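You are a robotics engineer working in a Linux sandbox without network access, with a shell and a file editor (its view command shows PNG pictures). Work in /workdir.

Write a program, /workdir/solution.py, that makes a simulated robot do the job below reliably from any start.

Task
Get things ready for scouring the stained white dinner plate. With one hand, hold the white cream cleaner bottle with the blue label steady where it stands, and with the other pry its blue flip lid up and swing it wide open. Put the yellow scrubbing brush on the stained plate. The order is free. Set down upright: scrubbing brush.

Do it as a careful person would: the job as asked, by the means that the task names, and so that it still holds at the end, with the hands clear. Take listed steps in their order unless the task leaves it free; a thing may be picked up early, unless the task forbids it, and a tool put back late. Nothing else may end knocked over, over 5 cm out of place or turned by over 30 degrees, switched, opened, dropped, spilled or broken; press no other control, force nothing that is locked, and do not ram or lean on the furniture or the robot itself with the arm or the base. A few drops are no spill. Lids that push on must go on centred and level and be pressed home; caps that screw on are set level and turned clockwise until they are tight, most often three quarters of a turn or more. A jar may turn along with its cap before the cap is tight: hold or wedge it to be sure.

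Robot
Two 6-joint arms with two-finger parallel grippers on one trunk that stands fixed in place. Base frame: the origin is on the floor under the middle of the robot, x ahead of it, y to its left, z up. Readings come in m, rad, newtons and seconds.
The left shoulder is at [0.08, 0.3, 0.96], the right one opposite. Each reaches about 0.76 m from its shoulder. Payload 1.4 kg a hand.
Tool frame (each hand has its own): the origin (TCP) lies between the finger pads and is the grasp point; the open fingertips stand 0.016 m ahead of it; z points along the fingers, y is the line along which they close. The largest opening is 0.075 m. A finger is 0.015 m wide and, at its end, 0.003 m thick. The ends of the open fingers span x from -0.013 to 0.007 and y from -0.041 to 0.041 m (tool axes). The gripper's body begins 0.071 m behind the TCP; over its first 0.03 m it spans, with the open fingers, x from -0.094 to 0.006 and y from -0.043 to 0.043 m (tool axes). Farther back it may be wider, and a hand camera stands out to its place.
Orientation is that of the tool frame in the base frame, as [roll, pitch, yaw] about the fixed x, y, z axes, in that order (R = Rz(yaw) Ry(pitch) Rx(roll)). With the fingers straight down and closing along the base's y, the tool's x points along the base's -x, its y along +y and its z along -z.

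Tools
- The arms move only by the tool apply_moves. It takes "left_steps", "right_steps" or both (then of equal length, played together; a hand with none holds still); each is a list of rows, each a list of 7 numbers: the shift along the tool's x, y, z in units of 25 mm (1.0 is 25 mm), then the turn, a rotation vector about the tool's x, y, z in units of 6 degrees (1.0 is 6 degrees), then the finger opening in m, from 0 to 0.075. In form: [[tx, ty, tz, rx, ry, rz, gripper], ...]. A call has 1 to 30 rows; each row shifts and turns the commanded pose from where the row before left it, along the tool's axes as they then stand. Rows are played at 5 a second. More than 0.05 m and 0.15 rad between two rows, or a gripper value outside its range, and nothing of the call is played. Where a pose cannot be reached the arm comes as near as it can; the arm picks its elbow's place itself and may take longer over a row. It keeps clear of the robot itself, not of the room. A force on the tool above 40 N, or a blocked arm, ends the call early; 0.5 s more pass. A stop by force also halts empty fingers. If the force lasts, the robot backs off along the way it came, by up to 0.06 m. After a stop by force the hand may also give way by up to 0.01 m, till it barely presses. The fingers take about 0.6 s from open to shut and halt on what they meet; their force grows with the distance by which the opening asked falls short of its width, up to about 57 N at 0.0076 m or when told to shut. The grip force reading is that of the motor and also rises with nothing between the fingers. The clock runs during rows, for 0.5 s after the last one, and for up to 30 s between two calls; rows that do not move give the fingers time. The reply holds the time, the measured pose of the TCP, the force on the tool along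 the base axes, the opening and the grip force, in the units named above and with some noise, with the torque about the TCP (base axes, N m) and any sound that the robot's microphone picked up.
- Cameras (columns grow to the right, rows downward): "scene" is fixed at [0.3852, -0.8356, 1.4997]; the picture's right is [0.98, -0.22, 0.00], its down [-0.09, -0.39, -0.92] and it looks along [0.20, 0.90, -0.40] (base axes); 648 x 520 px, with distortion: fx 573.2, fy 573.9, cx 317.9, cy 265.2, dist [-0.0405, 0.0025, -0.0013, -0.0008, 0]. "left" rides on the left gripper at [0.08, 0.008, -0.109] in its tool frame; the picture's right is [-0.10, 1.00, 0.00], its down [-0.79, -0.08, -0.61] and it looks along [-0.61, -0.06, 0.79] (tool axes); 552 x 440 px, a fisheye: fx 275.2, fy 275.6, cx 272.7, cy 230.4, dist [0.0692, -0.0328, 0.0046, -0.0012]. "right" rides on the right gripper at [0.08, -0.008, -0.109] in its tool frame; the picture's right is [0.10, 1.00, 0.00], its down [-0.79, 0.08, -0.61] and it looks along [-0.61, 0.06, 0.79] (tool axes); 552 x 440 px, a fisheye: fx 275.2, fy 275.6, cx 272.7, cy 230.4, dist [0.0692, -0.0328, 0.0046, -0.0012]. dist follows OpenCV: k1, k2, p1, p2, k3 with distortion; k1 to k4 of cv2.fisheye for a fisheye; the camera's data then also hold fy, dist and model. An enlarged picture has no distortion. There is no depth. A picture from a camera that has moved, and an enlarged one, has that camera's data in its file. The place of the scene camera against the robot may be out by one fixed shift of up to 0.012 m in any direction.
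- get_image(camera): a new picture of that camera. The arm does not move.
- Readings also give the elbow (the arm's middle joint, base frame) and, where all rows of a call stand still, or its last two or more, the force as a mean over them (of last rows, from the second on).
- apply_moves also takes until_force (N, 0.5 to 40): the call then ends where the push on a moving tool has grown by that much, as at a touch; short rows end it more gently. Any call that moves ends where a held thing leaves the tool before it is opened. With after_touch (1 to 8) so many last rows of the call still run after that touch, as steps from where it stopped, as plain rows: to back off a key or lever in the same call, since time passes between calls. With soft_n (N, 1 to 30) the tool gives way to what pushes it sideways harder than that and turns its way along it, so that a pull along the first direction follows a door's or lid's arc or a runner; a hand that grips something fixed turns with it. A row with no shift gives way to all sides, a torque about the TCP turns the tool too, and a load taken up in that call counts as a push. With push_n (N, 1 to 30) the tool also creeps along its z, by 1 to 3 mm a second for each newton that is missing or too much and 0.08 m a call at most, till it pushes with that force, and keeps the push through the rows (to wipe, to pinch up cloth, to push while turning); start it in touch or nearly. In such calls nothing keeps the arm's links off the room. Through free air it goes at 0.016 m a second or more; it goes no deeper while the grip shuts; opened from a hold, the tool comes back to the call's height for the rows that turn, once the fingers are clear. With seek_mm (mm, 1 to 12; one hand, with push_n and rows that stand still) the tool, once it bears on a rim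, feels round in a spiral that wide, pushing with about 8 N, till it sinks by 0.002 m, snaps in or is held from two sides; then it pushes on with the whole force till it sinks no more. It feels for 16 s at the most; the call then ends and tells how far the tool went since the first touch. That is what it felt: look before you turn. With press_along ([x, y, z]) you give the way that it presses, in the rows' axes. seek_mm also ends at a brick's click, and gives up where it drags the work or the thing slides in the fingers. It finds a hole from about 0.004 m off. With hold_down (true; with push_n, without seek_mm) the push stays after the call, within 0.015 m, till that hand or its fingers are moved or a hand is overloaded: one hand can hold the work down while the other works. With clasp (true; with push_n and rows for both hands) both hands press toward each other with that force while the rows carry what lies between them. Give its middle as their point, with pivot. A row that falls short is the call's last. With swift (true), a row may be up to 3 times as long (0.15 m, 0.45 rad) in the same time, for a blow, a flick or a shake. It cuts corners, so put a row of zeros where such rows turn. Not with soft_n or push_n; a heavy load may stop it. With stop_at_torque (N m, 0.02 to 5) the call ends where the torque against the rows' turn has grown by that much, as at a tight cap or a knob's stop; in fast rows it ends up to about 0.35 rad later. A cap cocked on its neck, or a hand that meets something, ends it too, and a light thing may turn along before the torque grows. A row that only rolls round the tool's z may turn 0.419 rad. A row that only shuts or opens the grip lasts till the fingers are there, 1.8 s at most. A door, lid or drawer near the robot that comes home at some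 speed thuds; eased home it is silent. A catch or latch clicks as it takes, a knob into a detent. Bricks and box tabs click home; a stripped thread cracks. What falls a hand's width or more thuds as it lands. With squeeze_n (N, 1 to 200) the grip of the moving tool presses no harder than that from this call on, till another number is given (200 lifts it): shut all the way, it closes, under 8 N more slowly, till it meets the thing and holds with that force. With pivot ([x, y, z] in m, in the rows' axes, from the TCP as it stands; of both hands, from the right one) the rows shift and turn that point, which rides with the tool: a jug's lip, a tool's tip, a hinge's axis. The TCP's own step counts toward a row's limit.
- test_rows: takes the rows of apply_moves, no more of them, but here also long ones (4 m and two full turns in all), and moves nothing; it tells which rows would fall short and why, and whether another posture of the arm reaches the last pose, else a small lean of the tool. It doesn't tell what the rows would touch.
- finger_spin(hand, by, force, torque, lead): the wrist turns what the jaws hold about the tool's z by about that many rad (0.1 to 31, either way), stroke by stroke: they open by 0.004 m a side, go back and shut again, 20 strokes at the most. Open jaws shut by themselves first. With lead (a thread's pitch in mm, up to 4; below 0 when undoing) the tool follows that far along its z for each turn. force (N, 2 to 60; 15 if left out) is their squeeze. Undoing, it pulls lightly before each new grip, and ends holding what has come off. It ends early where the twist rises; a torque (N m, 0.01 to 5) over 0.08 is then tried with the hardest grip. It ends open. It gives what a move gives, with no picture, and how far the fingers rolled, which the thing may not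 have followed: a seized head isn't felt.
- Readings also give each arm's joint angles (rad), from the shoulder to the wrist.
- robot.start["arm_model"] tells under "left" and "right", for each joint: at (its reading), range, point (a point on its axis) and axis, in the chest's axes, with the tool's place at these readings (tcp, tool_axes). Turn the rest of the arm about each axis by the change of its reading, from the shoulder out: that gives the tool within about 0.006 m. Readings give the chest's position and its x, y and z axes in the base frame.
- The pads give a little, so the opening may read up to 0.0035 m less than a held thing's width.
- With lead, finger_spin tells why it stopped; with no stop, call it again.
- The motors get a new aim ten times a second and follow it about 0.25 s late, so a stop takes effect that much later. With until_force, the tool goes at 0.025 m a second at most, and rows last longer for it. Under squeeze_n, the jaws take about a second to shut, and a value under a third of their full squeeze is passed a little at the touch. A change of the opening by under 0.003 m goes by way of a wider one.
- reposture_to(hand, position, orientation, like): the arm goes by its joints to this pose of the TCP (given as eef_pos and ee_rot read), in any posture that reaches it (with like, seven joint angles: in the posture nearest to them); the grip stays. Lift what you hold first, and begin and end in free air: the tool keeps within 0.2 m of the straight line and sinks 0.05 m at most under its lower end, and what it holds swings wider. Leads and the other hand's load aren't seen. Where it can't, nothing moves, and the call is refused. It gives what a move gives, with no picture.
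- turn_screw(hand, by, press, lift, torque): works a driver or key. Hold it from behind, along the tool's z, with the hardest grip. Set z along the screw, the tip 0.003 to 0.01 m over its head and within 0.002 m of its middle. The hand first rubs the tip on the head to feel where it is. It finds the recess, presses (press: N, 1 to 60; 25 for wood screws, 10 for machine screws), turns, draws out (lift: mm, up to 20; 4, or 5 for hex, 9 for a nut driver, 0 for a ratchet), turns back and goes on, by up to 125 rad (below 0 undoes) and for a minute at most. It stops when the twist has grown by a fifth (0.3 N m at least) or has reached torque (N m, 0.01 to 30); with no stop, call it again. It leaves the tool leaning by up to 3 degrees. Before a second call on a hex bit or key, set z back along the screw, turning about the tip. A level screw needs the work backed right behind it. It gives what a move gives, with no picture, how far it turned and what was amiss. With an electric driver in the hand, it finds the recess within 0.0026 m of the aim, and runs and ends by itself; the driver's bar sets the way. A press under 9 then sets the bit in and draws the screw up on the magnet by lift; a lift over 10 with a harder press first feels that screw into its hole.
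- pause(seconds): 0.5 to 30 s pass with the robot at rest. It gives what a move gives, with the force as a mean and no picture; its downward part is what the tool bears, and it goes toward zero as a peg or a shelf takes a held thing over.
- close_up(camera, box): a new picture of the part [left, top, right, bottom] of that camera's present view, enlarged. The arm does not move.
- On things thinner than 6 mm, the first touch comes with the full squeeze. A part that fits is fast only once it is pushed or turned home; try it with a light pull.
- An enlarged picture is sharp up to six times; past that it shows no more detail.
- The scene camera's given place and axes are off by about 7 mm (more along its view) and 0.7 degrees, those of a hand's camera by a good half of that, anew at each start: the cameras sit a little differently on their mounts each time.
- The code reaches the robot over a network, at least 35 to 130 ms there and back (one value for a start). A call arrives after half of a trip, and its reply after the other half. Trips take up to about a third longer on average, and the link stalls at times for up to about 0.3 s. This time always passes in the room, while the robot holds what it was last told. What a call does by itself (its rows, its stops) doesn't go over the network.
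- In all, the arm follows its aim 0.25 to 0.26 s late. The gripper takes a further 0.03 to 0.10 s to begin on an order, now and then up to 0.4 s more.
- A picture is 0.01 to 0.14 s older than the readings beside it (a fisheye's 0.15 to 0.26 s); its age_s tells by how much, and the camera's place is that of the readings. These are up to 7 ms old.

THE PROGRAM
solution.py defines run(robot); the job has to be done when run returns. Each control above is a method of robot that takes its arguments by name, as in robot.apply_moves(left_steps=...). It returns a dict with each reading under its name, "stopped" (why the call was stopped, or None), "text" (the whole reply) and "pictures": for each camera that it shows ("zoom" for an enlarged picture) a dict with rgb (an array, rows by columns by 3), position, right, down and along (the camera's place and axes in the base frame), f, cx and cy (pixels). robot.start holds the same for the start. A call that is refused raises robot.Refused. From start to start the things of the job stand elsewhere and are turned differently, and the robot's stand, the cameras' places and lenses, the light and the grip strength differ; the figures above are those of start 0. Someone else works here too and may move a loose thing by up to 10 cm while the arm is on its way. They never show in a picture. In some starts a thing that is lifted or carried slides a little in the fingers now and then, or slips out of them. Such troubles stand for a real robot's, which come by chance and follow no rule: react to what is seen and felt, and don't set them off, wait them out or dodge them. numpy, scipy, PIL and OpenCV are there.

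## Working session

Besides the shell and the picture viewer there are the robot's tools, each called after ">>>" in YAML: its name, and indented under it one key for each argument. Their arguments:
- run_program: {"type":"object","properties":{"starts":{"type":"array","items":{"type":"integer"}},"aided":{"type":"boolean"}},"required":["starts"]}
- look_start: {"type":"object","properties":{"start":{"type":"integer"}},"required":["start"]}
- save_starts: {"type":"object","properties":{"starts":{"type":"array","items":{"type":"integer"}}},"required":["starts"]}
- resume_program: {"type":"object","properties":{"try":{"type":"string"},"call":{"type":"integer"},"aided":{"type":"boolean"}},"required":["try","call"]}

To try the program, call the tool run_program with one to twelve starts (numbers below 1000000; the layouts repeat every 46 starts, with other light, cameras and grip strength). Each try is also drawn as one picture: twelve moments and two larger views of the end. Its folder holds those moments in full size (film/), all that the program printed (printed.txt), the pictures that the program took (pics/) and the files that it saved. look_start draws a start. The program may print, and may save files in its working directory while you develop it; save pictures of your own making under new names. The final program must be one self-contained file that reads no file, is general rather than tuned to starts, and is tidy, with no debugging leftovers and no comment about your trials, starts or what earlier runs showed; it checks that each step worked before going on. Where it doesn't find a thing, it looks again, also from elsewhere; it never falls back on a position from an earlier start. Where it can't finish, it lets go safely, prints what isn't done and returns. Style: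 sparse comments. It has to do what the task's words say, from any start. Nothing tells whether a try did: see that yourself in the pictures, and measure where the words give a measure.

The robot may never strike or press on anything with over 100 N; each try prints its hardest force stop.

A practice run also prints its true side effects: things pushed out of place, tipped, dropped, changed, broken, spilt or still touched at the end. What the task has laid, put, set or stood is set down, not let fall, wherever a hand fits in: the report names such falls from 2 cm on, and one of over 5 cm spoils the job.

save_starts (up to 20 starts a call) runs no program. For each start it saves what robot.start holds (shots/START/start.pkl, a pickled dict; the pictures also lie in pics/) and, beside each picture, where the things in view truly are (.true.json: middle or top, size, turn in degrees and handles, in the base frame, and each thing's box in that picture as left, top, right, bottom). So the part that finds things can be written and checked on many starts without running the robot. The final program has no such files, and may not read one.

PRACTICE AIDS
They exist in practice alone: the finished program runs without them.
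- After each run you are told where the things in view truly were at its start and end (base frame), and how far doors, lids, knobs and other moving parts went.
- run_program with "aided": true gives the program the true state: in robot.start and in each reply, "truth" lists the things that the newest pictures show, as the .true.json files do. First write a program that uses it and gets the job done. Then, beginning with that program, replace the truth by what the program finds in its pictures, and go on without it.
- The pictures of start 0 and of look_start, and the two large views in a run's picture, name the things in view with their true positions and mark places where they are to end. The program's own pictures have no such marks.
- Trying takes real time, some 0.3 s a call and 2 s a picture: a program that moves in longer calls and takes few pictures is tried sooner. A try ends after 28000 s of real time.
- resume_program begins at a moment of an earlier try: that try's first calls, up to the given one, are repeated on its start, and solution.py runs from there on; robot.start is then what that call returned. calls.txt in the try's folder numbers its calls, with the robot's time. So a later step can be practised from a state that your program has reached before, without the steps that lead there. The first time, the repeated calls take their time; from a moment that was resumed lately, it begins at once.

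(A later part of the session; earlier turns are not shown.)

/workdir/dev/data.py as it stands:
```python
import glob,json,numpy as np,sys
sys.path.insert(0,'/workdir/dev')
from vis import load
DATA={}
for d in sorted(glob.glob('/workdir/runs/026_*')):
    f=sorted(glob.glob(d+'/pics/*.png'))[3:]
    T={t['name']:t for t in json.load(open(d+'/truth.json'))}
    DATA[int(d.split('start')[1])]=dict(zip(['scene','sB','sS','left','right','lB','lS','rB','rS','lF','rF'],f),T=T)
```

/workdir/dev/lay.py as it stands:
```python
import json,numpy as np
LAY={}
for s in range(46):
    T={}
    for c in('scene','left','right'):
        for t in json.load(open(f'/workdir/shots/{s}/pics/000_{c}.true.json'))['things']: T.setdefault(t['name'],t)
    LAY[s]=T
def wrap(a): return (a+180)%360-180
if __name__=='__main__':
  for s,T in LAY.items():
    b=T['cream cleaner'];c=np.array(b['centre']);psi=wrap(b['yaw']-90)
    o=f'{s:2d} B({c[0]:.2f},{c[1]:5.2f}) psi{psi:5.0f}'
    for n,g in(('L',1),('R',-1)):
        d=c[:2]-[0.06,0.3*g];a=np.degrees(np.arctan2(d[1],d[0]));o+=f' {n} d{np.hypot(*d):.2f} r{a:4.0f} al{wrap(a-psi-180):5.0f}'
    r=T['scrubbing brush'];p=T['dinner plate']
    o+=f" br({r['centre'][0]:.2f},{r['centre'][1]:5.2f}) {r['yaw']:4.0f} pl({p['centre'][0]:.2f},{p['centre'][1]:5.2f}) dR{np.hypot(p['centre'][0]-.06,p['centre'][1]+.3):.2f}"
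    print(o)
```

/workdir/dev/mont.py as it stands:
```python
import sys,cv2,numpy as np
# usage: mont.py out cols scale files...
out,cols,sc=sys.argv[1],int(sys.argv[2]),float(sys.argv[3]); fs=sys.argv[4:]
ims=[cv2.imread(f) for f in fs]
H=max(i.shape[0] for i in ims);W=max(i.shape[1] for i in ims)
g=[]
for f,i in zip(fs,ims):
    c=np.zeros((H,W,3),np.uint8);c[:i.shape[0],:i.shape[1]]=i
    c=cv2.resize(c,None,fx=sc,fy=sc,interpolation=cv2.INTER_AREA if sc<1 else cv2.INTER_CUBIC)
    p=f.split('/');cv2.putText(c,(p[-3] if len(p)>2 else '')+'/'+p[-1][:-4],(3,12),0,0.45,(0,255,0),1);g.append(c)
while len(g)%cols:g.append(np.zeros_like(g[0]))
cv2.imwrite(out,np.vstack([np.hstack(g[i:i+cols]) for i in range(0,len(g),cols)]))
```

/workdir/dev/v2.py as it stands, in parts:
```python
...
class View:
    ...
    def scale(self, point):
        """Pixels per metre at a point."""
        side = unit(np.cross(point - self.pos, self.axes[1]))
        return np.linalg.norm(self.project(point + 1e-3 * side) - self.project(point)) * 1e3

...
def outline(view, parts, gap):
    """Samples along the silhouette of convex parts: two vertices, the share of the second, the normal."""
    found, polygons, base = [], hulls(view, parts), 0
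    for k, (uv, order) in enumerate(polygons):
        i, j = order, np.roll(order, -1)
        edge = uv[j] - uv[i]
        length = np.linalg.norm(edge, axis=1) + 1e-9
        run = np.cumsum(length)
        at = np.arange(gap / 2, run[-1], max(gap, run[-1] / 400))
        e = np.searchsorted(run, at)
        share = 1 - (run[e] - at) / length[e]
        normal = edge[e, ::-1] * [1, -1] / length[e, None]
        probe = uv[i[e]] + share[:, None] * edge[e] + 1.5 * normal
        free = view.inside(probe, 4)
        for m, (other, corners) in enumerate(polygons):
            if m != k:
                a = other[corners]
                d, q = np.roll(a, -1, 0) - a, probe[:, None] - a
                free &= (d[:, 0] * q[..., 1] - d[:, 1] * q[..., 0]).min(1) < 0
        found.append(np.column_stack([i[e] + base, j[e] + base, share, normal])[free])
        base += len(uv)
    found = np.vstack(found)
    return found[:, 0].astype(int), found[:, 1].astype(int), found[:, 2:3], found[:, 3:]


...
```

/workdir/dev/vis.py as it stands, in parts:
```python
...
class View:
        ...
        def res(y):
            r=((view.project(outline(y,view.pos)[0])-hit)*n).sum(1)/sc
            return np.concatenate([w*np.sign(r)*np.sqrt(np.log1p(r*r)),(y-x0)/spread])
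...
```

```bash
cd /workdir; python dev/mont.py dev/m.png 3 0.75 start0/pics/000_scene.png runs/026_start47/pics/00{3,4,6,7}_*.png $(ls runs/026_start47/pics/*.png | tail -1); ls runs/026_start47/pics runs/021_start32/pics runs/019_start32/pics; cat runs/026_start47/truth.json | head -c 3500
```

```text
runs/019_start32/pics:
046_scene.json
046_scene.png
050_scene.json
050_scene.png
051_zoom.json
051_zoom.png
052_zoom.json
052_zoom.png
054_scene.json
054_scene.png
056_scene.json
056_scene.png
058_scene.json
058_scene.png
060_scene.json
060_scene.png
062_scene.json
062_scene.png
063_zoom.json
063_zoom.png
064_zoom.json
064_zoom.png

runs/021_start32/pics:
051_scene.json
051_scene.png
053_scene.json
053_scene.png
054_scene.json
054_scene.png
055_zoom.json
055_zoom.png
060_scene.json
060_scene.png
062_scene.json
062_scene.png
064_scene.json
064_scene.png
065_zoom.json
065_zoom.png
070_scene.json
070_scene.png
072_scene.json
072_scene.png
074_scene.json
074_scene.png
075_zoom.json
075_zoom.png
080_scene.json
080_scene.png
082_scene.json
082_scene.png
084_scene.json
084_scene.png
085_zoom.json
085_zoom.png
090_scene.json
090_scene.png
092_scene.json
092_scene.png
094_scene.json
094_scene.png
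095_zoom.json
095_zoom.png
098_zoom.json
098_zoom.png
099_zoom.json
099_zoom.png

runs/026_start47/pics:
000_left.json
000_left.png
000_right.json
000_right.png
000_scene.json
000_scene.png
004_scene.json
004_scene.png
005_zoom.json
005_zoom.png
006_zoom.json
006_zoom.png
007_left.json
007_left.png
008_right.json
008_right.png
009_zoom.json
009_zoom.png
010_zoom.json
010_zoom.png
011_zoom.json
011_zoom.png
012_zoom.json
012_zoom.png
016_zoom.json
016_zoom.png
017_zoom.json
017_zoom.png
[{"name": "cream cleaner", "centre": [0.497, 0.098, 1.003], "size": [0.08, 0.046, 0.205], "yaw": 26.0, "tilt": 0, "foot_top_z": [0.9, 1.105]}, {"name": "cream cleaner flip lid", "centre": [0.497, 0.098, 1.11], "handles": [[0.507, 0.078, 1.107]], "moves": "turns", "axis": [-0.9, -0.44, 0.0], "pivot": [0.488, 0.116, 1.107], "now": -0.0, "shut_open": [0.0, 150.0]}, {"name": "scrubbing brush", "centre": [0.562, -0.091, 0.942], "size": [0.163, 0.063, 0.084], "yaw": 33.0, "tilt": 0, "foot_top_z": [0.9, 0.984], "handles": [[0.554, -0.096, 0.975]]}, {"name": "dinner plate", "centre": [0.82, -0.229, 0.912], "size": [0.27, 0.266, 0.025], "yaw": -90.0, "tilt": 0, "foot_top_z": [0.9, 0.925]}, {"name": "dishwasher start button", "centre": [0.445, -0.26, 0.771], "handles": [[0.443, -0.26, 0.771]], "moves": "slides", "axis": [1.0, 0.0, 0.0], "now": -0.0, "shut_open": [0.0, 0.002]}, {"name": "dishwasher power button", "centre": [0.445, 0.08, 0.771], "handles": [[0.443, 0.08, 0.771]], "moves": "slides", "axis": [1.0, 0.0, 0.0], "now": -0.0, "shut_open": [0.0, 0.002]}, {"name": "dishwasher program dial", "centre": [0.436, 0.02, 0.777], "handles": [[0.433, 0.02, 0.777]], "moves": "turns", "axis": [1.0, 0.0, 0.0], "pivot": [0.447, 0.02, 0.777], "now": 0.0, "shut_open": [0.0, 240.0]}][ WARN:0@0.021] global loadsave.cpp:275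 findDecoder imread_('runs/026_start47/pics/003_*.png'): can't open/read file: check file path/integrity
Traceback (most recent call last):
  File "/workdir/dev/mont.py", line 5, in <module>
    H=max(i.shape[0] for i in ims);W=max(i.shape[1] for i in ims)
  File "/workdir/dev/mont.py", line 5, in <genexpr>
    H=max(i.shape[0] for i in ims);W=max(i.shape[1] for i in ims)
          ^^^^^^^
AttributeError: 'NoneType' object has no attribute 'shape'
```

View /workdir/dev/m.png

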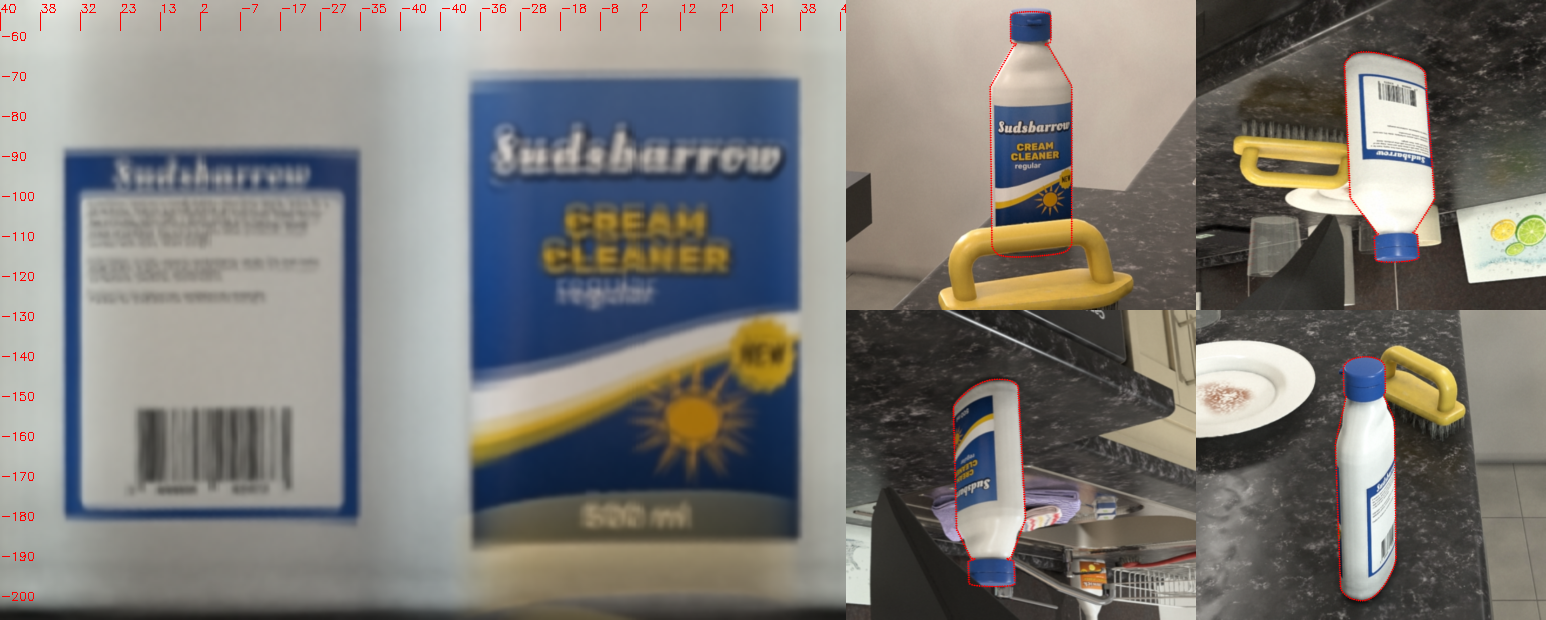

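```bash
cd /workdir; python dev/mont.py dev/m.png 3 0.8 runs/026_start47/pics/0{04,07,08,16,17}_*.png runs/026_start48/pics/017_zoom.png; ls runs/018_start32/pics | grep png; cat dev/vis.py | head -20; cat runs/026_start47/pics/016_zoom.json; cat runs/026_start47/pics/007_left.json
```

```text
031_scene.png
033_zoom.png
037_zoom.png
040_zoom.png
044_zoom.png
045_right.png
047_zoom.png
048_scene.png
049_zoom.png
050_right.png
import numpy as np, cv2, json
from scipy.spatial.transform import Rotation as Rot
from scipy.ndimage import map_coordinates, gaussian_filter
from scipy.optimize import least_squares
UP=np.array([0,0,1.])
def load(f):
    d=json.load(open(f[:-4]+'.json'));d['rgb']=cv2.imread(f)[...,::-1].copy();return d
class View:
    def __init__(s,d):
        s.rgb=d['rgb'].astype(np.float32);s.pos=np.array(d['position'],float)
        A=np.array([d['right'],d['down'],d['along']],float);u,_,v=np.linalg.svd(A);s.A=u@v
        s.f=np.array([d['f'],d.get('fy',d['f'])]);s.c=np.array([d['cx'],d['cy']]);s.k=d.get('dist');s.model=d.get('model')
        s.h,s.w=s.rgb.shape[:2]
    def project(s,X):
        d=(np.asarray(X)-s.pos)@s.A.T
        if s.model=='fisheye':
            r=np.hypot(d[...,0],d[...,1])+1e-12;t=np.arctan2(r,d[...,2]);k=s.k;t2=np.minimum(t*t,2.5)
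            m=d[...,:2]*(t*(1+t2*(k[0]+t2*(k[1]+t2*(k[2]+t2*k[3]))))/r)[...,None]
        else:
            m=d[...,:2]/np.maximum(d[...,2:],1e-3)
{"position": [0.1712, 0.4484, 1.1737], "right": [-0.869, 0.4848, 0.0996], "down": [-0.3355, -0.725, 0.6015], "along": [0.3638, 0.4893, 0.7926], "f": 663.9, "cx": 276.4, "cy": 323.3, "age_s": 0.189}{"position": [0.1536, 0.3609, 1.1759], "right": [0.4832, 0.8726, 0.0716], "down": [0.1265, -0.1506, 0.9804], "along": [0.8663, -0.4646, -0.1831], "f": 275.2, "cx": 272.7, "cy": 230.4, "fy": 275.6, "dist": [0.0692, -0.0328, 0.0046, -0.0012], "model": "fisheye", "age_s": 0.218}
```

View /workdir/dev/m.png

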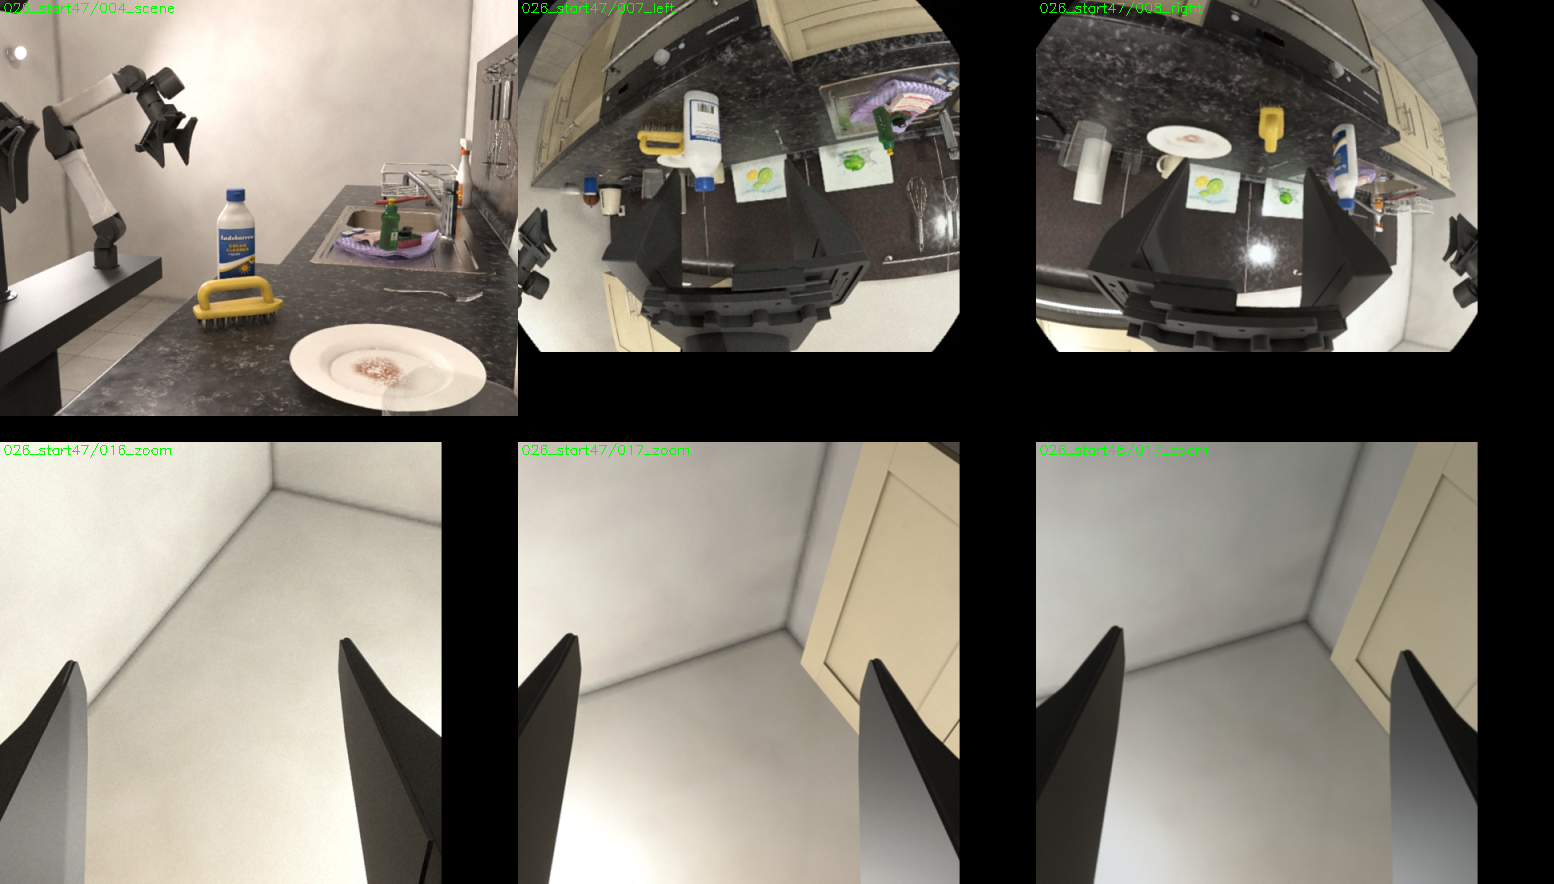

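```bash
cd /workdir; mkdir -p src; cat > src/1_vision.py <<'EOF'
"""Sets the scrubbing brush on the stained plate, then holds the cream cleaner and opens its flip lid."""
import copy
from itertools import product

import cv2
import numpy as np
from scipy.ndimage import gaussian_filter1d, map_coordinates
from scipy.spatial.transform import Rotation

X, Y, Z = np.eye(3)
COUNTER = 0.90


def unit(v):
    return v / (np.linalg.norm(v, axis=-1, keepdims=True) + 1e-12)


def wrap(degrees):
    return (degrees + 180) % 360 - 180


def azimuth(v):
    return np.degrees(np.arctan2(v[1], v[0]))


def shift(offset):
    T = np.eye(4)
    T[:3, 3] = offset
    return T


def spin(axis, degrees):
    T = np.eye(4)
    T[:3, :3] = Rotation.from_rotvec(np.radians(degrees) * axis).as_matrix()
    return T


def apply(T, points):
    return points @ np.swapaxes(T[..., :3, :3], -1, -2) + T[..., None, :3, 3]


def frame(x):
    """Pose of a thing from its parameters: position, lean about the base's x and y, yaw (degrees)."""
    return shift(x[:3]) @ spin(x[3] * X + x[4] * Y, 1) @ spin(Z, x[5])


# ---------------------------------------------------------------- pictures

class View:
    def __init__(self, picture, offset=0.0):
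        self.rgb = cv2.GaussianBlur(picture["rgb"].astype(np.float32), (0, 0), 0.8)
        self.size = np.array(self.rgb.shape[1::-1])
        self.pos = np.array(picture["position"], float) + offset
        u, _, v = np.linalg.svd(np.array([picture["right"], picture["down"], picture["along"]], float))
        self.axes = u @ v
        self.f = np.array([picture["f"], picture.get("fy", picture["f"])])
        self.c = np.array([picture["cx"], picture["cy"]])
        self.fisheye = picture.get("model") == "fisheye"
        self.k = list(picture.get("dist", []))[:4 if self.fisheye else 2]

    def moved(self, T):
        view = copy.copy(self)
        view.pos, view.axes = apply(T, self.pos)[0], self.axes @ T[:3, :3].T
        return view

    def gain(self, t):
        return np.polyval(self.k[::-1] + [1], np.minimum(t * t, 2.5))

    def project(self, points):
        d = (points - self.pos) @ self.axes.T
        r = np.hypot(d[..., 0], d[..., 1]) + 1e-12
        t = np.arctan2(r, d[..., 2]) if self.fisheye else r / np.maximum(d[..., 2], 0.01)
        return d[..., :2] * (t * self.gain(t) / r)[..., None] * self.f + self.c

    def ray(self, uv):
        m = (uv - self.c) / self.f
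        t = r = np.linalg.norm(m, axis=-1, keepdims=True) + 1e-12
        for _ in range(8):
            t = r / self.gain(t)
        t = t if self.fisheye else np.arctan(t)
        return np.concatenate([m / r * np.sin(t), np.cos(t)], -1) @ self.axes

    def scale(self, point):
        """Pixels per metre at a point."""
        side = unit(np.cross(point - self.pos, self.axes[1]))
        return np.linalg.norm(self.project(point + 1e-3 * side) - self.project(point)) * 1e3

    def inside(self, uv, margin=0):
        return np.all((uv >= margin) & (uv <= self.size - 1 - margin), -1)

    def box(self, point, radius):
        half = np.clip(radius * self.scale(point) * self.size / self.size[1], self.size / 12, self.size / 2)
        middle = np.clip(self.project(point), half, self.size - half)
        return [int(v) for v in (*(middle - half), *(middle + half))]


def sample(image, uv):
    if image.ndim == 3:
        return np.stack([sample(image[..., k], uv) for k in range(image.shape[2])], -1)
    return map_coordinates(image, [uv[..., 1], uv[..., 0]], order=1, mode="nearest")


def ramp(x, low, high):
    return np.clip((x - low) / (high - low), 0, 1)


def blue(rgb):
    r, b = rgb[..., 0], rgb[..., 2]
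    return ramp((b - r) / (b + r + 30), 0.08, 0.26)


def yellow(rgb):
    r, g, b = rgb[..., 0], rgb[..., 1], rgb[..., 2]
    warm = np.minimum(r, g)
    return ramp((warm - b) / (warm + b + 40), 0.10, 0.24) * ramp(r / (g + 1), 0.82, 0.92) * ramp(warm, 35, 60)


def white(rgb):
    low, high = rgb.min(-1), rgb.max(-1)
    return ramp(low / np.percentile(low[::4, ::4], 98), 0.35, 0.6) * ramp(low / (high + 1), 0.55, 0.7)


def hulls(view, parts):
    uv = np.clip(view.project(np.vstack(parts)), -4000, 4000).astype(np.float32)
    pieces = np.split(uv, np.cumsum([len(part) for part in parts[:-1]], dtype=int))
    return [(piece, cv2.convexHull(piece, returnPoints=False)[:, 0]) for piece in pieces]


def paint(view, parts, size):
    mask = np.zeros(2 * size[::-1], np.uint8)
    for uv, order in hulls(view, parts):
        corners = (uv[order] + 0.5) * 2 * size / view.size - 0.5
        cv2.fillConvexPoly(mask, np.round(corners * 16).astype(np.int32), 255, shift=4)
    return cv2.resize(mask, tuple(size), interpolation=cv2.INTER_AREA).astype(np.float32) / 255


def search(view, tone, thing, guesses, radius):
    """Slides the silhouette of each guess over the picture; gives (overlap, parameters), the best first."""
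    found, maps = [], {}
    for x in guesses:
        middle = apply(frame(x), thing.middle)[0]
        px = view.scale(middle)
        step = max(1, int(px * thing.grain))
        size, r = view.size // step, int(radius * px / step) + 1
        if step not in maps:
            maps[step] = cv2.resize(tone, tuple(size), interpolation=cv2.INTER_AREA)
        mask = paint(view, thing.placed(x, thing.facing(x, view)), size)
        if mask.sum() < 20:
            continue
        u, v, w, h = cv2.boundingRect((mask > 0).astype(np.uint8))
        rim = int(0.02 * px / step) + 1
        mask = np.pad(mask[v:v + h, u:u + w], rim)
        around = cv2.dilate(mask, np.ones((2 * rim + 1, 2 * rim + 1))) - mask
        window = np.pad(maps[step], r + rim)[v:v + h + 2 * (r + rim), u:u + w + 2 * (r + rim)]
        inner, outer = (cv2.matchTemplate(window, kernel, cv2.TM_CCORR) for kernel in (mask, around))
        _, overlap, _, at = cv2.minMaxLoc(inner / (mask.sum() + outer))
        ray = view.ray(view.project(middle) + (np.array(at) - r) * view.size / size)
        moved = view.pos + ray * np.linalg.norm(middle - view.pos) - middle
        found.append((overlap, np.r_[x[:3] + moved, x[3:]]))
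    return sorted(found, key=lambda item: -item[0])


def outline(view, parts, gap):
    """Samples along the silhouette of convex parts: two vertices, the share of the second, the normal."""
    found, polygons, base = [], hulls(view, parts), 0
    for k, (uv, order) in enumerate(polygons):
        i, j = order, np.roll(order, -1)
        edge = uv[j] - uv[i]
        length = np.linalg.norm(edge, axis=1) + 1e-9
        run = np.cumsum(length)
        at = np.arange(gap / 2, run[-1], max(gap, run[-1] / 400))
        e = np.searchsorted(run, at)
        share = 1 - (run[e] - at) / length[e]
        normal = edge[e, ::-1] * [1, -1] / length[e, None]
        probe = uv[i[e]] + share[:, None] * edge[e] + 0.3 * normal
        found.append(np.column_stack([i[e] + base, j[e] + base, share, normal, probe, np.full(len(e), k)]))
        base += len(uv)
    found = np.vstack(found)
    free = view.inside(found[:, 5:7], 4)
    for k, (uv, order) in enumerate(polygons):
        corners = uv[order]
        d, q = np.roll(corners, -1, 0) - corners, found[:, None, 5:7] - corners
        free &= ((d[:, 0] * q[..., 1] - d[:, 1] * q[..., 0]).min(1) <= 0) | (found[:, 7] == k)
    found = found[free]
    return found[:, 0].astype(int), found[:, 1].astype(int), found[:, 2:3], found[:, 3:5]


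def fit(view, tone, thing, prior, spread, reaches, start=None):
    """Pulls the silhouette onto the picture's edges; gives the share of it that matches and the parameters."""
    x, spread, match = np.array(prior if start is None else start, float), np.array(spread, float), 0.0
    px = view.scale(apply(frame(x), thing.middle)[0])
    for reach in np.maximum(np.array(reaches) * px, 2.5):
        shown = thing.facing(x, view)
        i, j, share, normal = outline(view, thing.placed(x, shown), max(2.0, 0.002 * px))
        if len(i) < 12:
            return 0.0, x

        def pixels(y):
            points = np.vstack(thing.placed(y, shown))
            return view.project(points[i] * (1 - share) + points[j] * share)

        uv = pixels(x)
        t, dt = np.linspace(-2 * reach, 2 * reach, 41, retstep=True)
        line = uv[:, None] + t[:, None] * normal[:, None]
        if reach > max(0.0025 * px, 2.5):
            edge = np.maximum(-gaussian_filter1d(sample(tone, line), 1.2, axis=1, order=1), 0)
        else:
            slope = gaussian_filter1d(np.sqrt(sample(view.rgb, line) + 4), 1.2, axis=1, order=1)
            slope = np.linalg.norm(slope, axis=2) / dt
            sides = sample(tone, uv[:, None] + np.c_[[-2, -1, 1, 2]] * (0.001 * px + 1.5) * normal[:, None])
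            edge = slope / (slope + 0.5) * ramp(sides[:, :2].max(1) - sides[:, 2:].min(1), 0, 0.4)[:, None]
        k = np.argmax((edge * np.exp(-0.3 * (t / reach) ** 2))[:, 1:-1], 1) + 1
        a, b, c = (edge[np.arange(len(k)), k + d] for d in (-1, 0, 1))
        offset = t[k] + dt * np.clip(0.5 * (a - c) / (a - 2 * b + c - 1e-9), -1, 1)
        weight = ramp(b / (np.percentile(b, 75) + 1e-6), 0.15, 0.6)
        jac = np.stack([((pixels(x + 0.01 * d) - uv) * normal).sum(1) * 100 for d in np.diag(spread)], 1)
        noise, move = max(0.8, reach / 4), np.zeros(len(x))
        for n in range(8):
            miss = (offset - jac @ move) / noise / (1 + 3 / (1 + n))
            weighted = jac.T * weight / (1 + miss ** 2) ** 2 / noise ** 2 * min(1, 60 / len(i))
            move = np.linalg.solve(weighted @ jac + np.eye(len(x)), weighted @ offset + (prior - x) / spread)
        x = x + move * spread
        match = np.mean((weight > 0) & (abs(offset - jac @ move) < 1 + 0.0004 * px))
    return match, x


# ---------------------------------------------------------------- the things, as convex parts

def ring(radius, z, n=40):
    a = np.linspace(0, 2 * np.pi, n, endpoint=False)
    return np.column_stack([radius * np.cos(a), radius * np.sin(a), np.full(n, z)])


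class Thing:
    def facing(self, x, view):
        return self.parts

    def placed(self, x, parts):
        T = frame(x)
        return [apply(T, part) for part in parts]


class Plate(Thing):
    name, colour, middle, radius, grain, yaws = "plate", staticmethod(white), 0.02 * Z, 0.16, 0.005, [0]
    parts = [np.vstack([ring(0.134, 0.024), ring(0.134, 0.021), ring(0.08, 0.0)])]


class Brush(Thing):
    """Its x runs along the handle toward the point; the origin lies under its middle."""
    name, colour, middle, radius, grain = "brush", staticmethod(yellow), 0.05 * Z, 0.11, 0.003
    yaws = range(0, 360, 15)
    bar = np.array([-0.0096, 0, 0.0743])

    def __init__(self):
        plan = np.array([[-81.6, 17], [-76.6, 23.2], [37.6, 31.6], [53.6, 28.6], [78.6, 8.3], [81.6, 4]])
        plan = np.vstack([plan, plan * [1, -1]])
        inner = plan - 2.4 * unit(plan * [0.2, 1])
        layers = ((inner, 23.3), (plan, 25.7), (plan, 33.3), (inner, 35.7))
        block = np.vstack([np.column_stack([edge, np.full(len(edge), z)]) for edge, z in layers])
        path = np.array([[-65.7, 35.7], [-66.7, 59.9], [-61.5, 70], [-51.7, 74.3],
                         [32.5, 74.3], [42.3, 70], [49.9, 59.9], [54.3, 35.7]])
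        along = unit(np.diff(path, axis=0))
        along = unit(np.vstack([along[:1], along[1:] + along[:-1], along[-1:]]))
        c, s = ring(1, 0, 12).T[:2]
        cuts = [np.column_stack([p[0] - 9.7 * d[1] * c, 14.4 * s, p[1] + 9.7 * d[0] * c]) for p, d in zip(path, along)]
        self.parts = [part / 1000 for part in [block] + [np.vstack(pair) for pair in zip(cuts, cuts[1:])]]


class Bottle(Thing):
    """The origin is the middle of the cap's seam; the front and the lid's tab face -y. A seventh parameter is the lid's angle."""
    name, colour, middle, radius, grain = "bottle", staticmethod(blue), -0.08 * Z, 0.14, 0.002
    yaws = range(0, 360, 15)
    height, hinge = 0.205, np.array([0, 0.020, 0.002])
    collar = np.vstack([ring(0.01955, -0.0137), ring(0.01955, 0)])
    lid = np.vstack([ring(0.01955, 0), ring(0.01955, 0.0085), ring(0.019, 0.0099), ring(0.0176, 0.0105)])

    def __init__(self):
        self.patches = []
        for side, half, top, bottom in ((-1, 0.0378, -0.071, -0.186), (1, 0.0345, -0.089, -0.180)):
            xs = half * np.array([-1, -0.91, -0.75, -0.45, 0, 0.45, 0.75, 0.91, 1])
            edge = np.column_stack([xs, side * 0.0234 * (1 - abs(xs / 0.04) ** 2.6) ** (1 / 2.6), 0 * xs])
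            for k, (a, b) in enumerate(zip(edge, edge[1:])):
                bands = [(top, bottom)] if side < 0 or k in (0, 7) else [(top, top - 0.01), (bottom + 0.003, bottom)]
                for band in bands:
                    corners = np.array([p + z * Z for p in (a, b) for z in band])
                    self.patches.append((corners, side * unit(np.cross(Z, b - a))))

    def swing(self, degrees):
        return shift(self.hinge) @ spin(X, -degrees) @ shift(-self.hinge)

    def facing(self, x, view):
        eye = apply(np.linalg.inv(frame(x)), view.pos)[0]
        return [self.collar] + [corners for corners, normal in self.patches if unit(eye - corners[0]) @ normal > 0.03]

    def placed(self, x, parts):
        return super().placed(x, [apply(self.swing(x[6]), self.lid)] + parts)


class Cap(Bottle):
    middle, radius, grain = 0.01 * Z, 0.05, 0.001

    def facing(self, x, view):
        return [self.collar]


PLATE, BRUSH, BOTTLE, CAP = Plate(), Brush(), Bottle(), Cap()
EOF
cat > dev/util.py <<'EOF'
import sys,json,glob,cv2,numpy as np,pickle
sys.path.insert(0,'/workdir/dev')
def load(f):
    d=json.load(open(f[:-4]+'.json'));d['rgb']=cv2.imread(f)[...,::-1].copy();return d
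src=''.join(open(f).read() for f in sorted(glob.glob('/workdir/src/[0-9]*.py')))
exec(compile(src,'main','exec'),globals())
def overlay(v,thing,x,col=(255,0,0),im=None):
    im=v.rgb.astype(np.uint8).copy() if im is None else im;parts=thing.placed(x,thing.facing(x,v));i,j,sh,n=outline(v,parts,4);P=np.vstack(parts)
    for u in v.project(P[i]*(1-sh)+P[j]*sh): cv2.circle(im,(int(u[0]*16),int(u[1]*16)),16,col,-1,cv2.LINE_AA,4)
    return im
def sheet(ims,cols,size=None,names=None,out='/workdir/dev/m.png'):
    size=size or ims[0].shape[1::-1];g=[cv2.resize(i,size,interpolation=cv2.INTER_AREA) for i in ims]
    for k,n in enumerate(names or []): cv2.putText(g[k],str(n),(3,13),0,0.45,(0,255,0),1)
    while len(g)%cols: g.append(0*g[0])
    cv2.imwrite(out,np.vstack([np.hstack(g[i:i+cols]) for i in range(0,len(g),cols)])[...,::-1])
def truex(T,thing):
    if thing.name=='bottle':
        t=T['cream cleaner'];l=T.get('cream cleaner flip lid',{});return np.array([*t['centre'][:2],1.105,0,0,t['yaw'],l.get('now',0)])
    t=T['scrubbing brush' if thing.name=='brush' else 'dinner plate'];return np.array([*t['centre'][:2],t['foot_top_z'][0],0,0,t['yaw'] if thing.name=='brush' else 0])
def diff(x,t):
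    return '(%4.0f %4.0f %4.0f | %4.1f %4.1f %5.1f'%(*(x-t)[:3]*1000,*(x-t)[3:5],wrap(x[5]-t[5]))+(' lid %.0f/%.0f)'%(x[6],t[6]) if len(x)>6 else ')')
EOF
cat > dev/t2.py <<'EOF'
from util import *
from data import DATA
import time
print(set((tuple(np.round(pickle.load(open(f'shots/{s}/start.pkl','rb'))['chest position'],2))) for s in range(46)))
print([ (k,type(v)) for k,v in pickle.load(open('shots/0/start.pkl','rb'))['pictures']['left'].items()])
for s,D in DATA.items():
    o=f'{s} '
    for thing,k in((BOTTLE,'sB'),(BRUSH,'sS'),(PLATE,'scene')):
        t0=time.time();t=truex(D['T'],thing);v=View(load(D[k]));tone=thing.colour(v.rgb)
        g=[np.r_[t[:5],y,t[6:]] for y in thing.yaws]
        f=search(v,tone,thing,g,0.04)
        other=[q for q,x in f if abs(wrap(x[5]-f[0][1][5]))>40] or [0]
        sp=[.03,.03,.015,1,1,10,1][:len(t)]
        m,x=fit(v,tone,thing,f[0][1],sp,[.008,.005,.003,.002,.001])
        o+=f'{f[0][0]:.2f}/{other[0]:.2f} m{m:.2f}{diff(x,t)} {time.time()-t0:.1f}s; '
    print(o)
EOF
python dev/t2.py
```

```text
{(np.float64(0.0), np.float64(-0.0), np.float64(0.96))}
[('position', <class 'numpy.ndarray'>), ('right', <class 'numpy.ndarray'>), ('down', <class 'numpy.ndarray'>), ('along', <class 'numpy.ndarray'>), ('f', <class 'float'>), ('cx', <class 'float'>), ('cy', <class 'float'>), ('fy', <class 'float'>), ('dist', <class 'numpy.ndarray'>), ('model', <class 'str'>), ('age_s', <class 'float'>), ('rgb', <class 'numpy.ndarray'>)]
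47 0.54/0.48 m0.73(   3   21   14 | -0.1 -0.3  -3.2 lid -0/-0) 0.1s; 0.81/0.77 m0.98(   4   16   13 | -0.8 -0.4   0.5) 0.1s; 0.89/0.00 m1.00(   3    7   18 |  0.2 -0.3  -0.2) 0.1s; 
48 0.65/0.55 m0.80(   6  -13   11 | -1.0 -0.3  -0.7 lid 0/-0) 0.1s; 0.81/0.81 m0.88(   9  -13   13 |  0.4 -0.3  -0.2) 0.1s; 0.94/0.00 m1.00(   7   -3   22 | -0.2 -0.2  -1.6) 0.1s; 
49 0.61/0.56 m0.91(   8   19   10 |  1.1 -0.2  -2.0 lid -0/-0) 0.1s; 0.90/0.88 m1.00(   8   10   12 | -0.0 -0.3  -0.7) 0.1s; 0.93/0.00 m1.00(   6    6   17 |  0.5 -0.4   0.9) 0.1s; 
51 0.64/0.55 m0.83(  -8   -8   10 | -0.7 -0.8  -1.4 lid -0/-0) 0.1s; 0.62/0.60 m0.69(  -9  -12    8 |  1.0 -0.1  -0.2) 0.1s; 0.93/0.00 m1.00( -16    3   23 |  0.1 -0.6   0.0) 0.1s; 
52 0.53/0.44 m0.86(   0    7  -16 | -0.6  0.0   3.0 lid -1/-0) 0.1s; 0.85/0.79 m0.99(   2   -3  -14 | -2.1 -0.7   1.8) 0.1s; 0.93/0.00 m1.00(   4  -10   -3 | -0.8 -0.6  -1.0) 0.1s; 
53 0.68/0.57 m0.92(   2    8   16 |  0.9  0.3   0.8 lid 0/-0) 0.1s; 0.90/0.85 m0.99(  -1   -4   20 | -0.6 -0.2  -1.0) 0.1s; 0.93/0.00 m1.00(  -5   -5   24 |  0.1  0.4   0.1) 0.1s; 
57 0.57/0.49 m0.89(  -5  -16   10 | -0.6  0.2   0.4 lid 0/-0) 0.1s; 0.85/0.81 m1.00(  -4  -15   10 |  1.2 -0.2   0.0) 0.1s; 0.89/0.00 m1.00(  -2   -8   17 |  0.3 -0.2   1.0) 0.1s; 
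60 0.73/0.52 m0.88(   5    7   14 |  0.1 -0.2  -2.5 lid -1/-0) 0.1s; 0.88/0.82 m0.99(   1    8   10 |  0.5  0.3   0.1) 0.1s; 0.96/0.00 m1.00(   2   -5   19 |  0.2 -0.2  -1.3) 0.1s; 
66 0.63/0.48 m0.89(   1   11   21 |  0.5  0.5   1.1 lid 0/-0) 0.1s; 0.82/0.79 m0.95(  -1    7   22 |  0.5 -0.1  -0.2) 0.1s; 0.91/0.00 m1.00(  -1    3   22 |  0.6  0.3   0.1) 0.1s; 
73 0.71/0.49 m0.86(  -9    6   11 | -0.0 -0.7   1.6 lid -0/-0) 0.1s; 0.92/0.86 m1.00( -10    9   10 |  0.9 -0.2   0.5) 0.1s; 0.74/0.00 m0.87( -17   20   20 |  0.3 -0.3   0.2) 0.1s; 
74 0.69/0.44 m0.84(  -3   -4   12 | -0.6  0.3   0.1 lid -0/-0) 0.1s; 0.79/0.74 m0.96(  -5   -4   14 |  0.9  0.3   1.1) 0.1s; 0.90/0.00 m1.00(  -4    4   18 | -0.1  0.4   0.4) 0.1s; 
88 0.70/0.47 m0.88(   3   -9   -6 |  0.4 -0.1   2.3 lid -1/-0) 0.1s; 0.87/0.82 m1.00(   5   -6   -7 |  1.1 -0.2   1.1) 0.1s; 0.71/0.00 m0.85(  10   10    1 |  0.7 -0.1   0.3) 0.1s; 
```

```bash
cd /workdir; cat >> src/1_vision.py <<'EOF'


def standing(thing, xy, yaw=0.0):
    if isinstance(thing, Bottle):
        return np.array([*xy[:2], COUNTER + thing.height, 0, 0, yaw, 0])
    return np.array([*xy[:2], COUNTER, 0, 0, yaw])


def turned(x, yaws):
    return [np.r_[x[:5], yaw, x[6:]] for yaw in yaws]


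def candidates(view, thing):
    """Places on the counter where the thing may stand, the likeliest first."""
    tone, guesses, places = thing.colour(view.rgb), [], []
    for xy in product(np.arange(0.35, 0.96, 0.1), np.arange(-0.75, 0.56, 0.1)):
        x = standing(thing, xy)
        middle = x[:3] + thing.middle
        left, top, right, bottom = view.box(middle, 0.05)
        ahead = unit(middle - view.pos) @ view.axes[2] > 0.5
        if ahead and view.inside(view.project(middle)) and tone[top:bottom, left:right].max() > 0.7:
            guesses += turned(x, thing.yaws[::3])
    for overlap, x in search(view, tone, thing, guesses, 0.06):
        ray = x[:3] + thing.middle - view.pos
        x[:3] += ray * (standing(thing, x)[2] - x[2]) / min(ray[2], -0.05)
        if overlap > 0.2 and all(np.linalg.norm(x[:2] - other[:2]) > 0.1 for other in places):
            places.append(x)
    return places[:4]


def locate(view, thing, guesses, radius, spread):
    """Best fit near the guesses: its quality, from 0 to 1, and its parameters."""
    tone, best = thing.colour(view.rgb), (0.0, guesses[0])
    for _, x in search(view, tone, thing, guesses, radius)[:5]:
        match, x = fit(view, tone, thing, x, spread[:len(x)], [0.008, 0.005, 0.003, 0.002, 0.001])
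        for overlap, _ in search(view, tone, thing, [x], 0):
            best = max(best, (np.sqrt(match * overlap), x), key=lambda item: item[0])
    return best
EOF
cat > dev/t3.py <<'EOF'
from util import *
from data import DATA
from lay import LAY
import time
items=[(s,f'shots/{s}/pics/000_scene.png',LAY[s]) for s in range(46)]+[(s,D['scene'],D['T']) for s,D in DATA.items()]
for thing in(BOTTLE,BRUSH,PLATE):
    good=[];false=[];t0=time.time()
    for s,f,T in items:
        v=View(load(f));t=truex(T,thing);res=[]
        for x in candidates(v,thing):
            res.append(locate(v,thing,turned(x,thing.yaws),0.04,[.03,.03,.015,1,1,10,1]))
        ok=[np.linalg.norm((x-t)[:2])<0.05 for q,x in res]
        false+=[(round(q,2),s) for (q,x),o in zip(res,ok) if not o]
        if not res or not ok[0] or abs(wrap(res[0][1][5]-t[5]))>12 and thing is not PLATE: print(thing.name,s,[f'{q:.2f}{diff(x,t)}' for q,x in res[:2]])
        else: good.append((round(res[0][0],2),s))
    print(thing.name,'good',[(float(a),b) for a,b in sorted(good)[:6]],'false',[(float(a),b) for a,b in sorted(false)[-6:]],round((time.time()-t0)/len(items),2))
EOF
python dev/t3.py
```

```text
bottle 2 ['0.55( 108 -945  -10 | -0.2  0.5 110.9 lid 0/-0)', '0.36(   8  -10   -2 |  0.1  0.1  48.1 lid -0/-0)']
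bottle 5 ['0.54( 176 -844   21 |  0.0  0.0 127.7 lid 0/-0)', '0.70(  12  -19    5 | -0.3  0.4  -0.6 lid 0/-0)']
bottle 10 ['0.56(  78 -996  -20 | -0.3  0.7 165.4 lid 0/-0)', '0.43(   9   -1   -3 | -0.1  0.4  -0.6 lid -0/-0)']
bottle 12 ['0.48(  -2   73   -3 |  0.1  0.2   2.7 lid 0/-0)', '0.28(   1  630  -36 | -0.1  0.3 -42.4 lid 0/-0)']
bottle 16 ['0.52( 219 -730   -5 |  0.2  0.5   9.7 lid 0/-0)', '0.71( -22  -18   -4 | -0.6 -0.4   0.7 lid 0/-0)']
bottle 18 ['0.56( 303 -905   -5 |  0.1 -0.2  96.7 lid 0/-0)', '0.72(   1  -19    3 | -0.3  0.1   0.9 lid 0/-0)']
bottle 19 ['0.56( 264 -843  -23 |  0.0 -0.4 -170.3 lid 0/-0)', '0.54( 265 -726   -4 |  0.1 -0.6 -162.1 lid 0/-0)']
bottle 20 ['0.55(  92 -754  -16 |  0.1  0.5  49.0 lid 0/-0)', '0.63(  -5  -15    5 | -0.8  0.1  -0.7 lid 0/-0)']
bottle 21 ['0.59( 204 -942  -10 | -0.2 -0.6  37.5 lid 0/-0)', '0.73(  -6   -5    5 | -0.8 -0.8   0.9 lid 0/-0)']
bottle 23 ['0.57( 103 -988   -8 |  0.1 -0.7 -44.3 lid 0/-0)', '0.78(  -2   -6    6 | -0.9 -0.3  -0.0 lid 0/-0)']
bottle 24 ['0.65( 193 -1258   -9 | -0.2  0.1  92.9 lid 0/-0)', '0.60( 192 -1128   20 |  0.0  0.2  89.6 lid 0/-0)']
bottle 28 ['0.61( 164 -1048   -7 | -0.1 -0.0 -81.7 lid 0/-0)', '0.48( -11   -7   13 | -0.4 -0.5   1.6 lid 0/-0)']
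bottle 29 ['0.55(  69 -836  -11 | -0.1 -0.3 -142.3 lid 0/-0)', '0.75( -14   -5    4 | -0.2  0.1   2.2 lid -0/-0)']
bottle 32 ['0.61( 191 -1060   -4 |  0.0  0.2  46.1 lid 0/-0)', '0.74( -16  -29   23 | -0.7  0.0   0.4 lid 0/-0)']
bottle 33 ['0.60( 135 -996   -6 | -0.1 -0.4 -152.1 lid 0/-0)', '0.74(   5    9   11 | -1.3 -0.3  -2.3 lid -0/-0)']
bottle 36 ['0.55(  62 -849   -7 | -0.0  0.6  92.5 lid 0/-0)', '0.60(  67 -962  -27 | -0.1  0.3 110.7 lid 0/-0)']
bottle 40 ['0.46(  -2   78   -9 | -0.5  0.1  -0.5 lid -0/-0)', '0.42(  13   16    4 | -0.3 -0.1  -2.0 lid -0/-0)']
bottle 41 ['0.54(  94 -997   -0 | -0.1  0.2 141.1 lid 0/-0)', '0.35(  24  -10  -10 |  0.2  0.0  44.6 lid -0/-0)']
bottle 47 ['0.62( -20   95    0 |  0.3  0.2   3.8 lid -0/-0)', '0.61( -26  113   -4 |  0.4 -0.1  -1.7 lid 0/-0)']
bottle 48 ['0.58( 165 -1006   -6 |  0.0 -0.6 129.5 lid 0/-0)', '0.64(   7  -19    8 | -0.3 -0.0  -1.8 lid 0/-0)']
bottle 51 ['0.56( 143 -895   15 |  0.0 -0.1  89.0 lid 0/-0)', '0.54(  -6  -19    6 |  0.0 -0.1  -5.4 lid 0/-0)']
bottle 52 ['0.29(   2   -4  -14 | -0.4 -0.1  81.5 lid -0/-0)', '0.24( -88  413  -20 | -0.0 -0.1 155.3 lid 0/-0)']
bottle 57 ['0.59( 224 -987  -21 |  0.0  0.0  77.0 lid 0/-0)', '0.66(  -7  -20    9 | -0.6  0.1  -0.4 lid 0/-0)']
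bottle 73 ['0.57(  26 -947   -7 |  0.2 -0.5 -80.0 lid 0/-0)', '0.61(  56 -1061  -36 | -0.1 -0.0 -104.9 lid 0/-0)']
bottle 74 ['0.59( 171 -953   -7 | -0.0 -0.4 -60.2 lid 0/-0)', '0.73(  -6  -17    9 |  0.5  0.1   0.8 lid -0/-0)']
bottle good [(0.39, 11), (0.39, 25), (0.5, 44), (0.51, 6), (0.55, 0), (0.56, 13)] false [(0.61, 32), (0.61, 47), (0.61, 73), (0.62, 33), (0.62, 47), (0.65, 24)] 1.44
brush good [(0.57, 5), (0.58, 38), (0.59, 2), (0.66, 51), (0.76, 0), (0.76, 23)] false [(0.68, 27), (0.71, 32), (0.73, 17), (0.73, 44), (0.78, 26), (0.93, 24)] 0.89
plate good [(0.78, 88), (0.79, 10), (0.81, 73), (0.82, 41), (0.85, 26), (0.89, 2)] false [(0.48, 32), (0.49, 2), (0.5, 1), (0.51, 24), (0.55, 30), (0.57, 44)] 0.32
```

```bash
cd /workdir; cat > dev/t4.py <<'EOF'
from util import *
from data import DATA
from lay import LAY
ims=[];L=[2,12,24,40,52,47]
for s in L:
    f,T=(f'shots/{s}/pics/000_scene.png',LAY[s]) if s<46 else (DATA[s]['scene'],DATA[s]['T'])
    v=View(load(f));im=None
    for thing in(BOTTLE,BRUSH,PLATE):
        for k,x in enumerate(candidates(v,thing)[:3]):
            q,x=locate(v,thing,turned(x,thing.yaws),0.04,[.03,.03,.015,1,1,10,1]);im=overlay(v,thing,x,[(255,0,0),(0,255,0),(255,0,255)][k],im)
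    ims.append(im)
sheet(ims,3,(560,450),L)
EOF
python dev/t4.py
```

```text
(no output)
```

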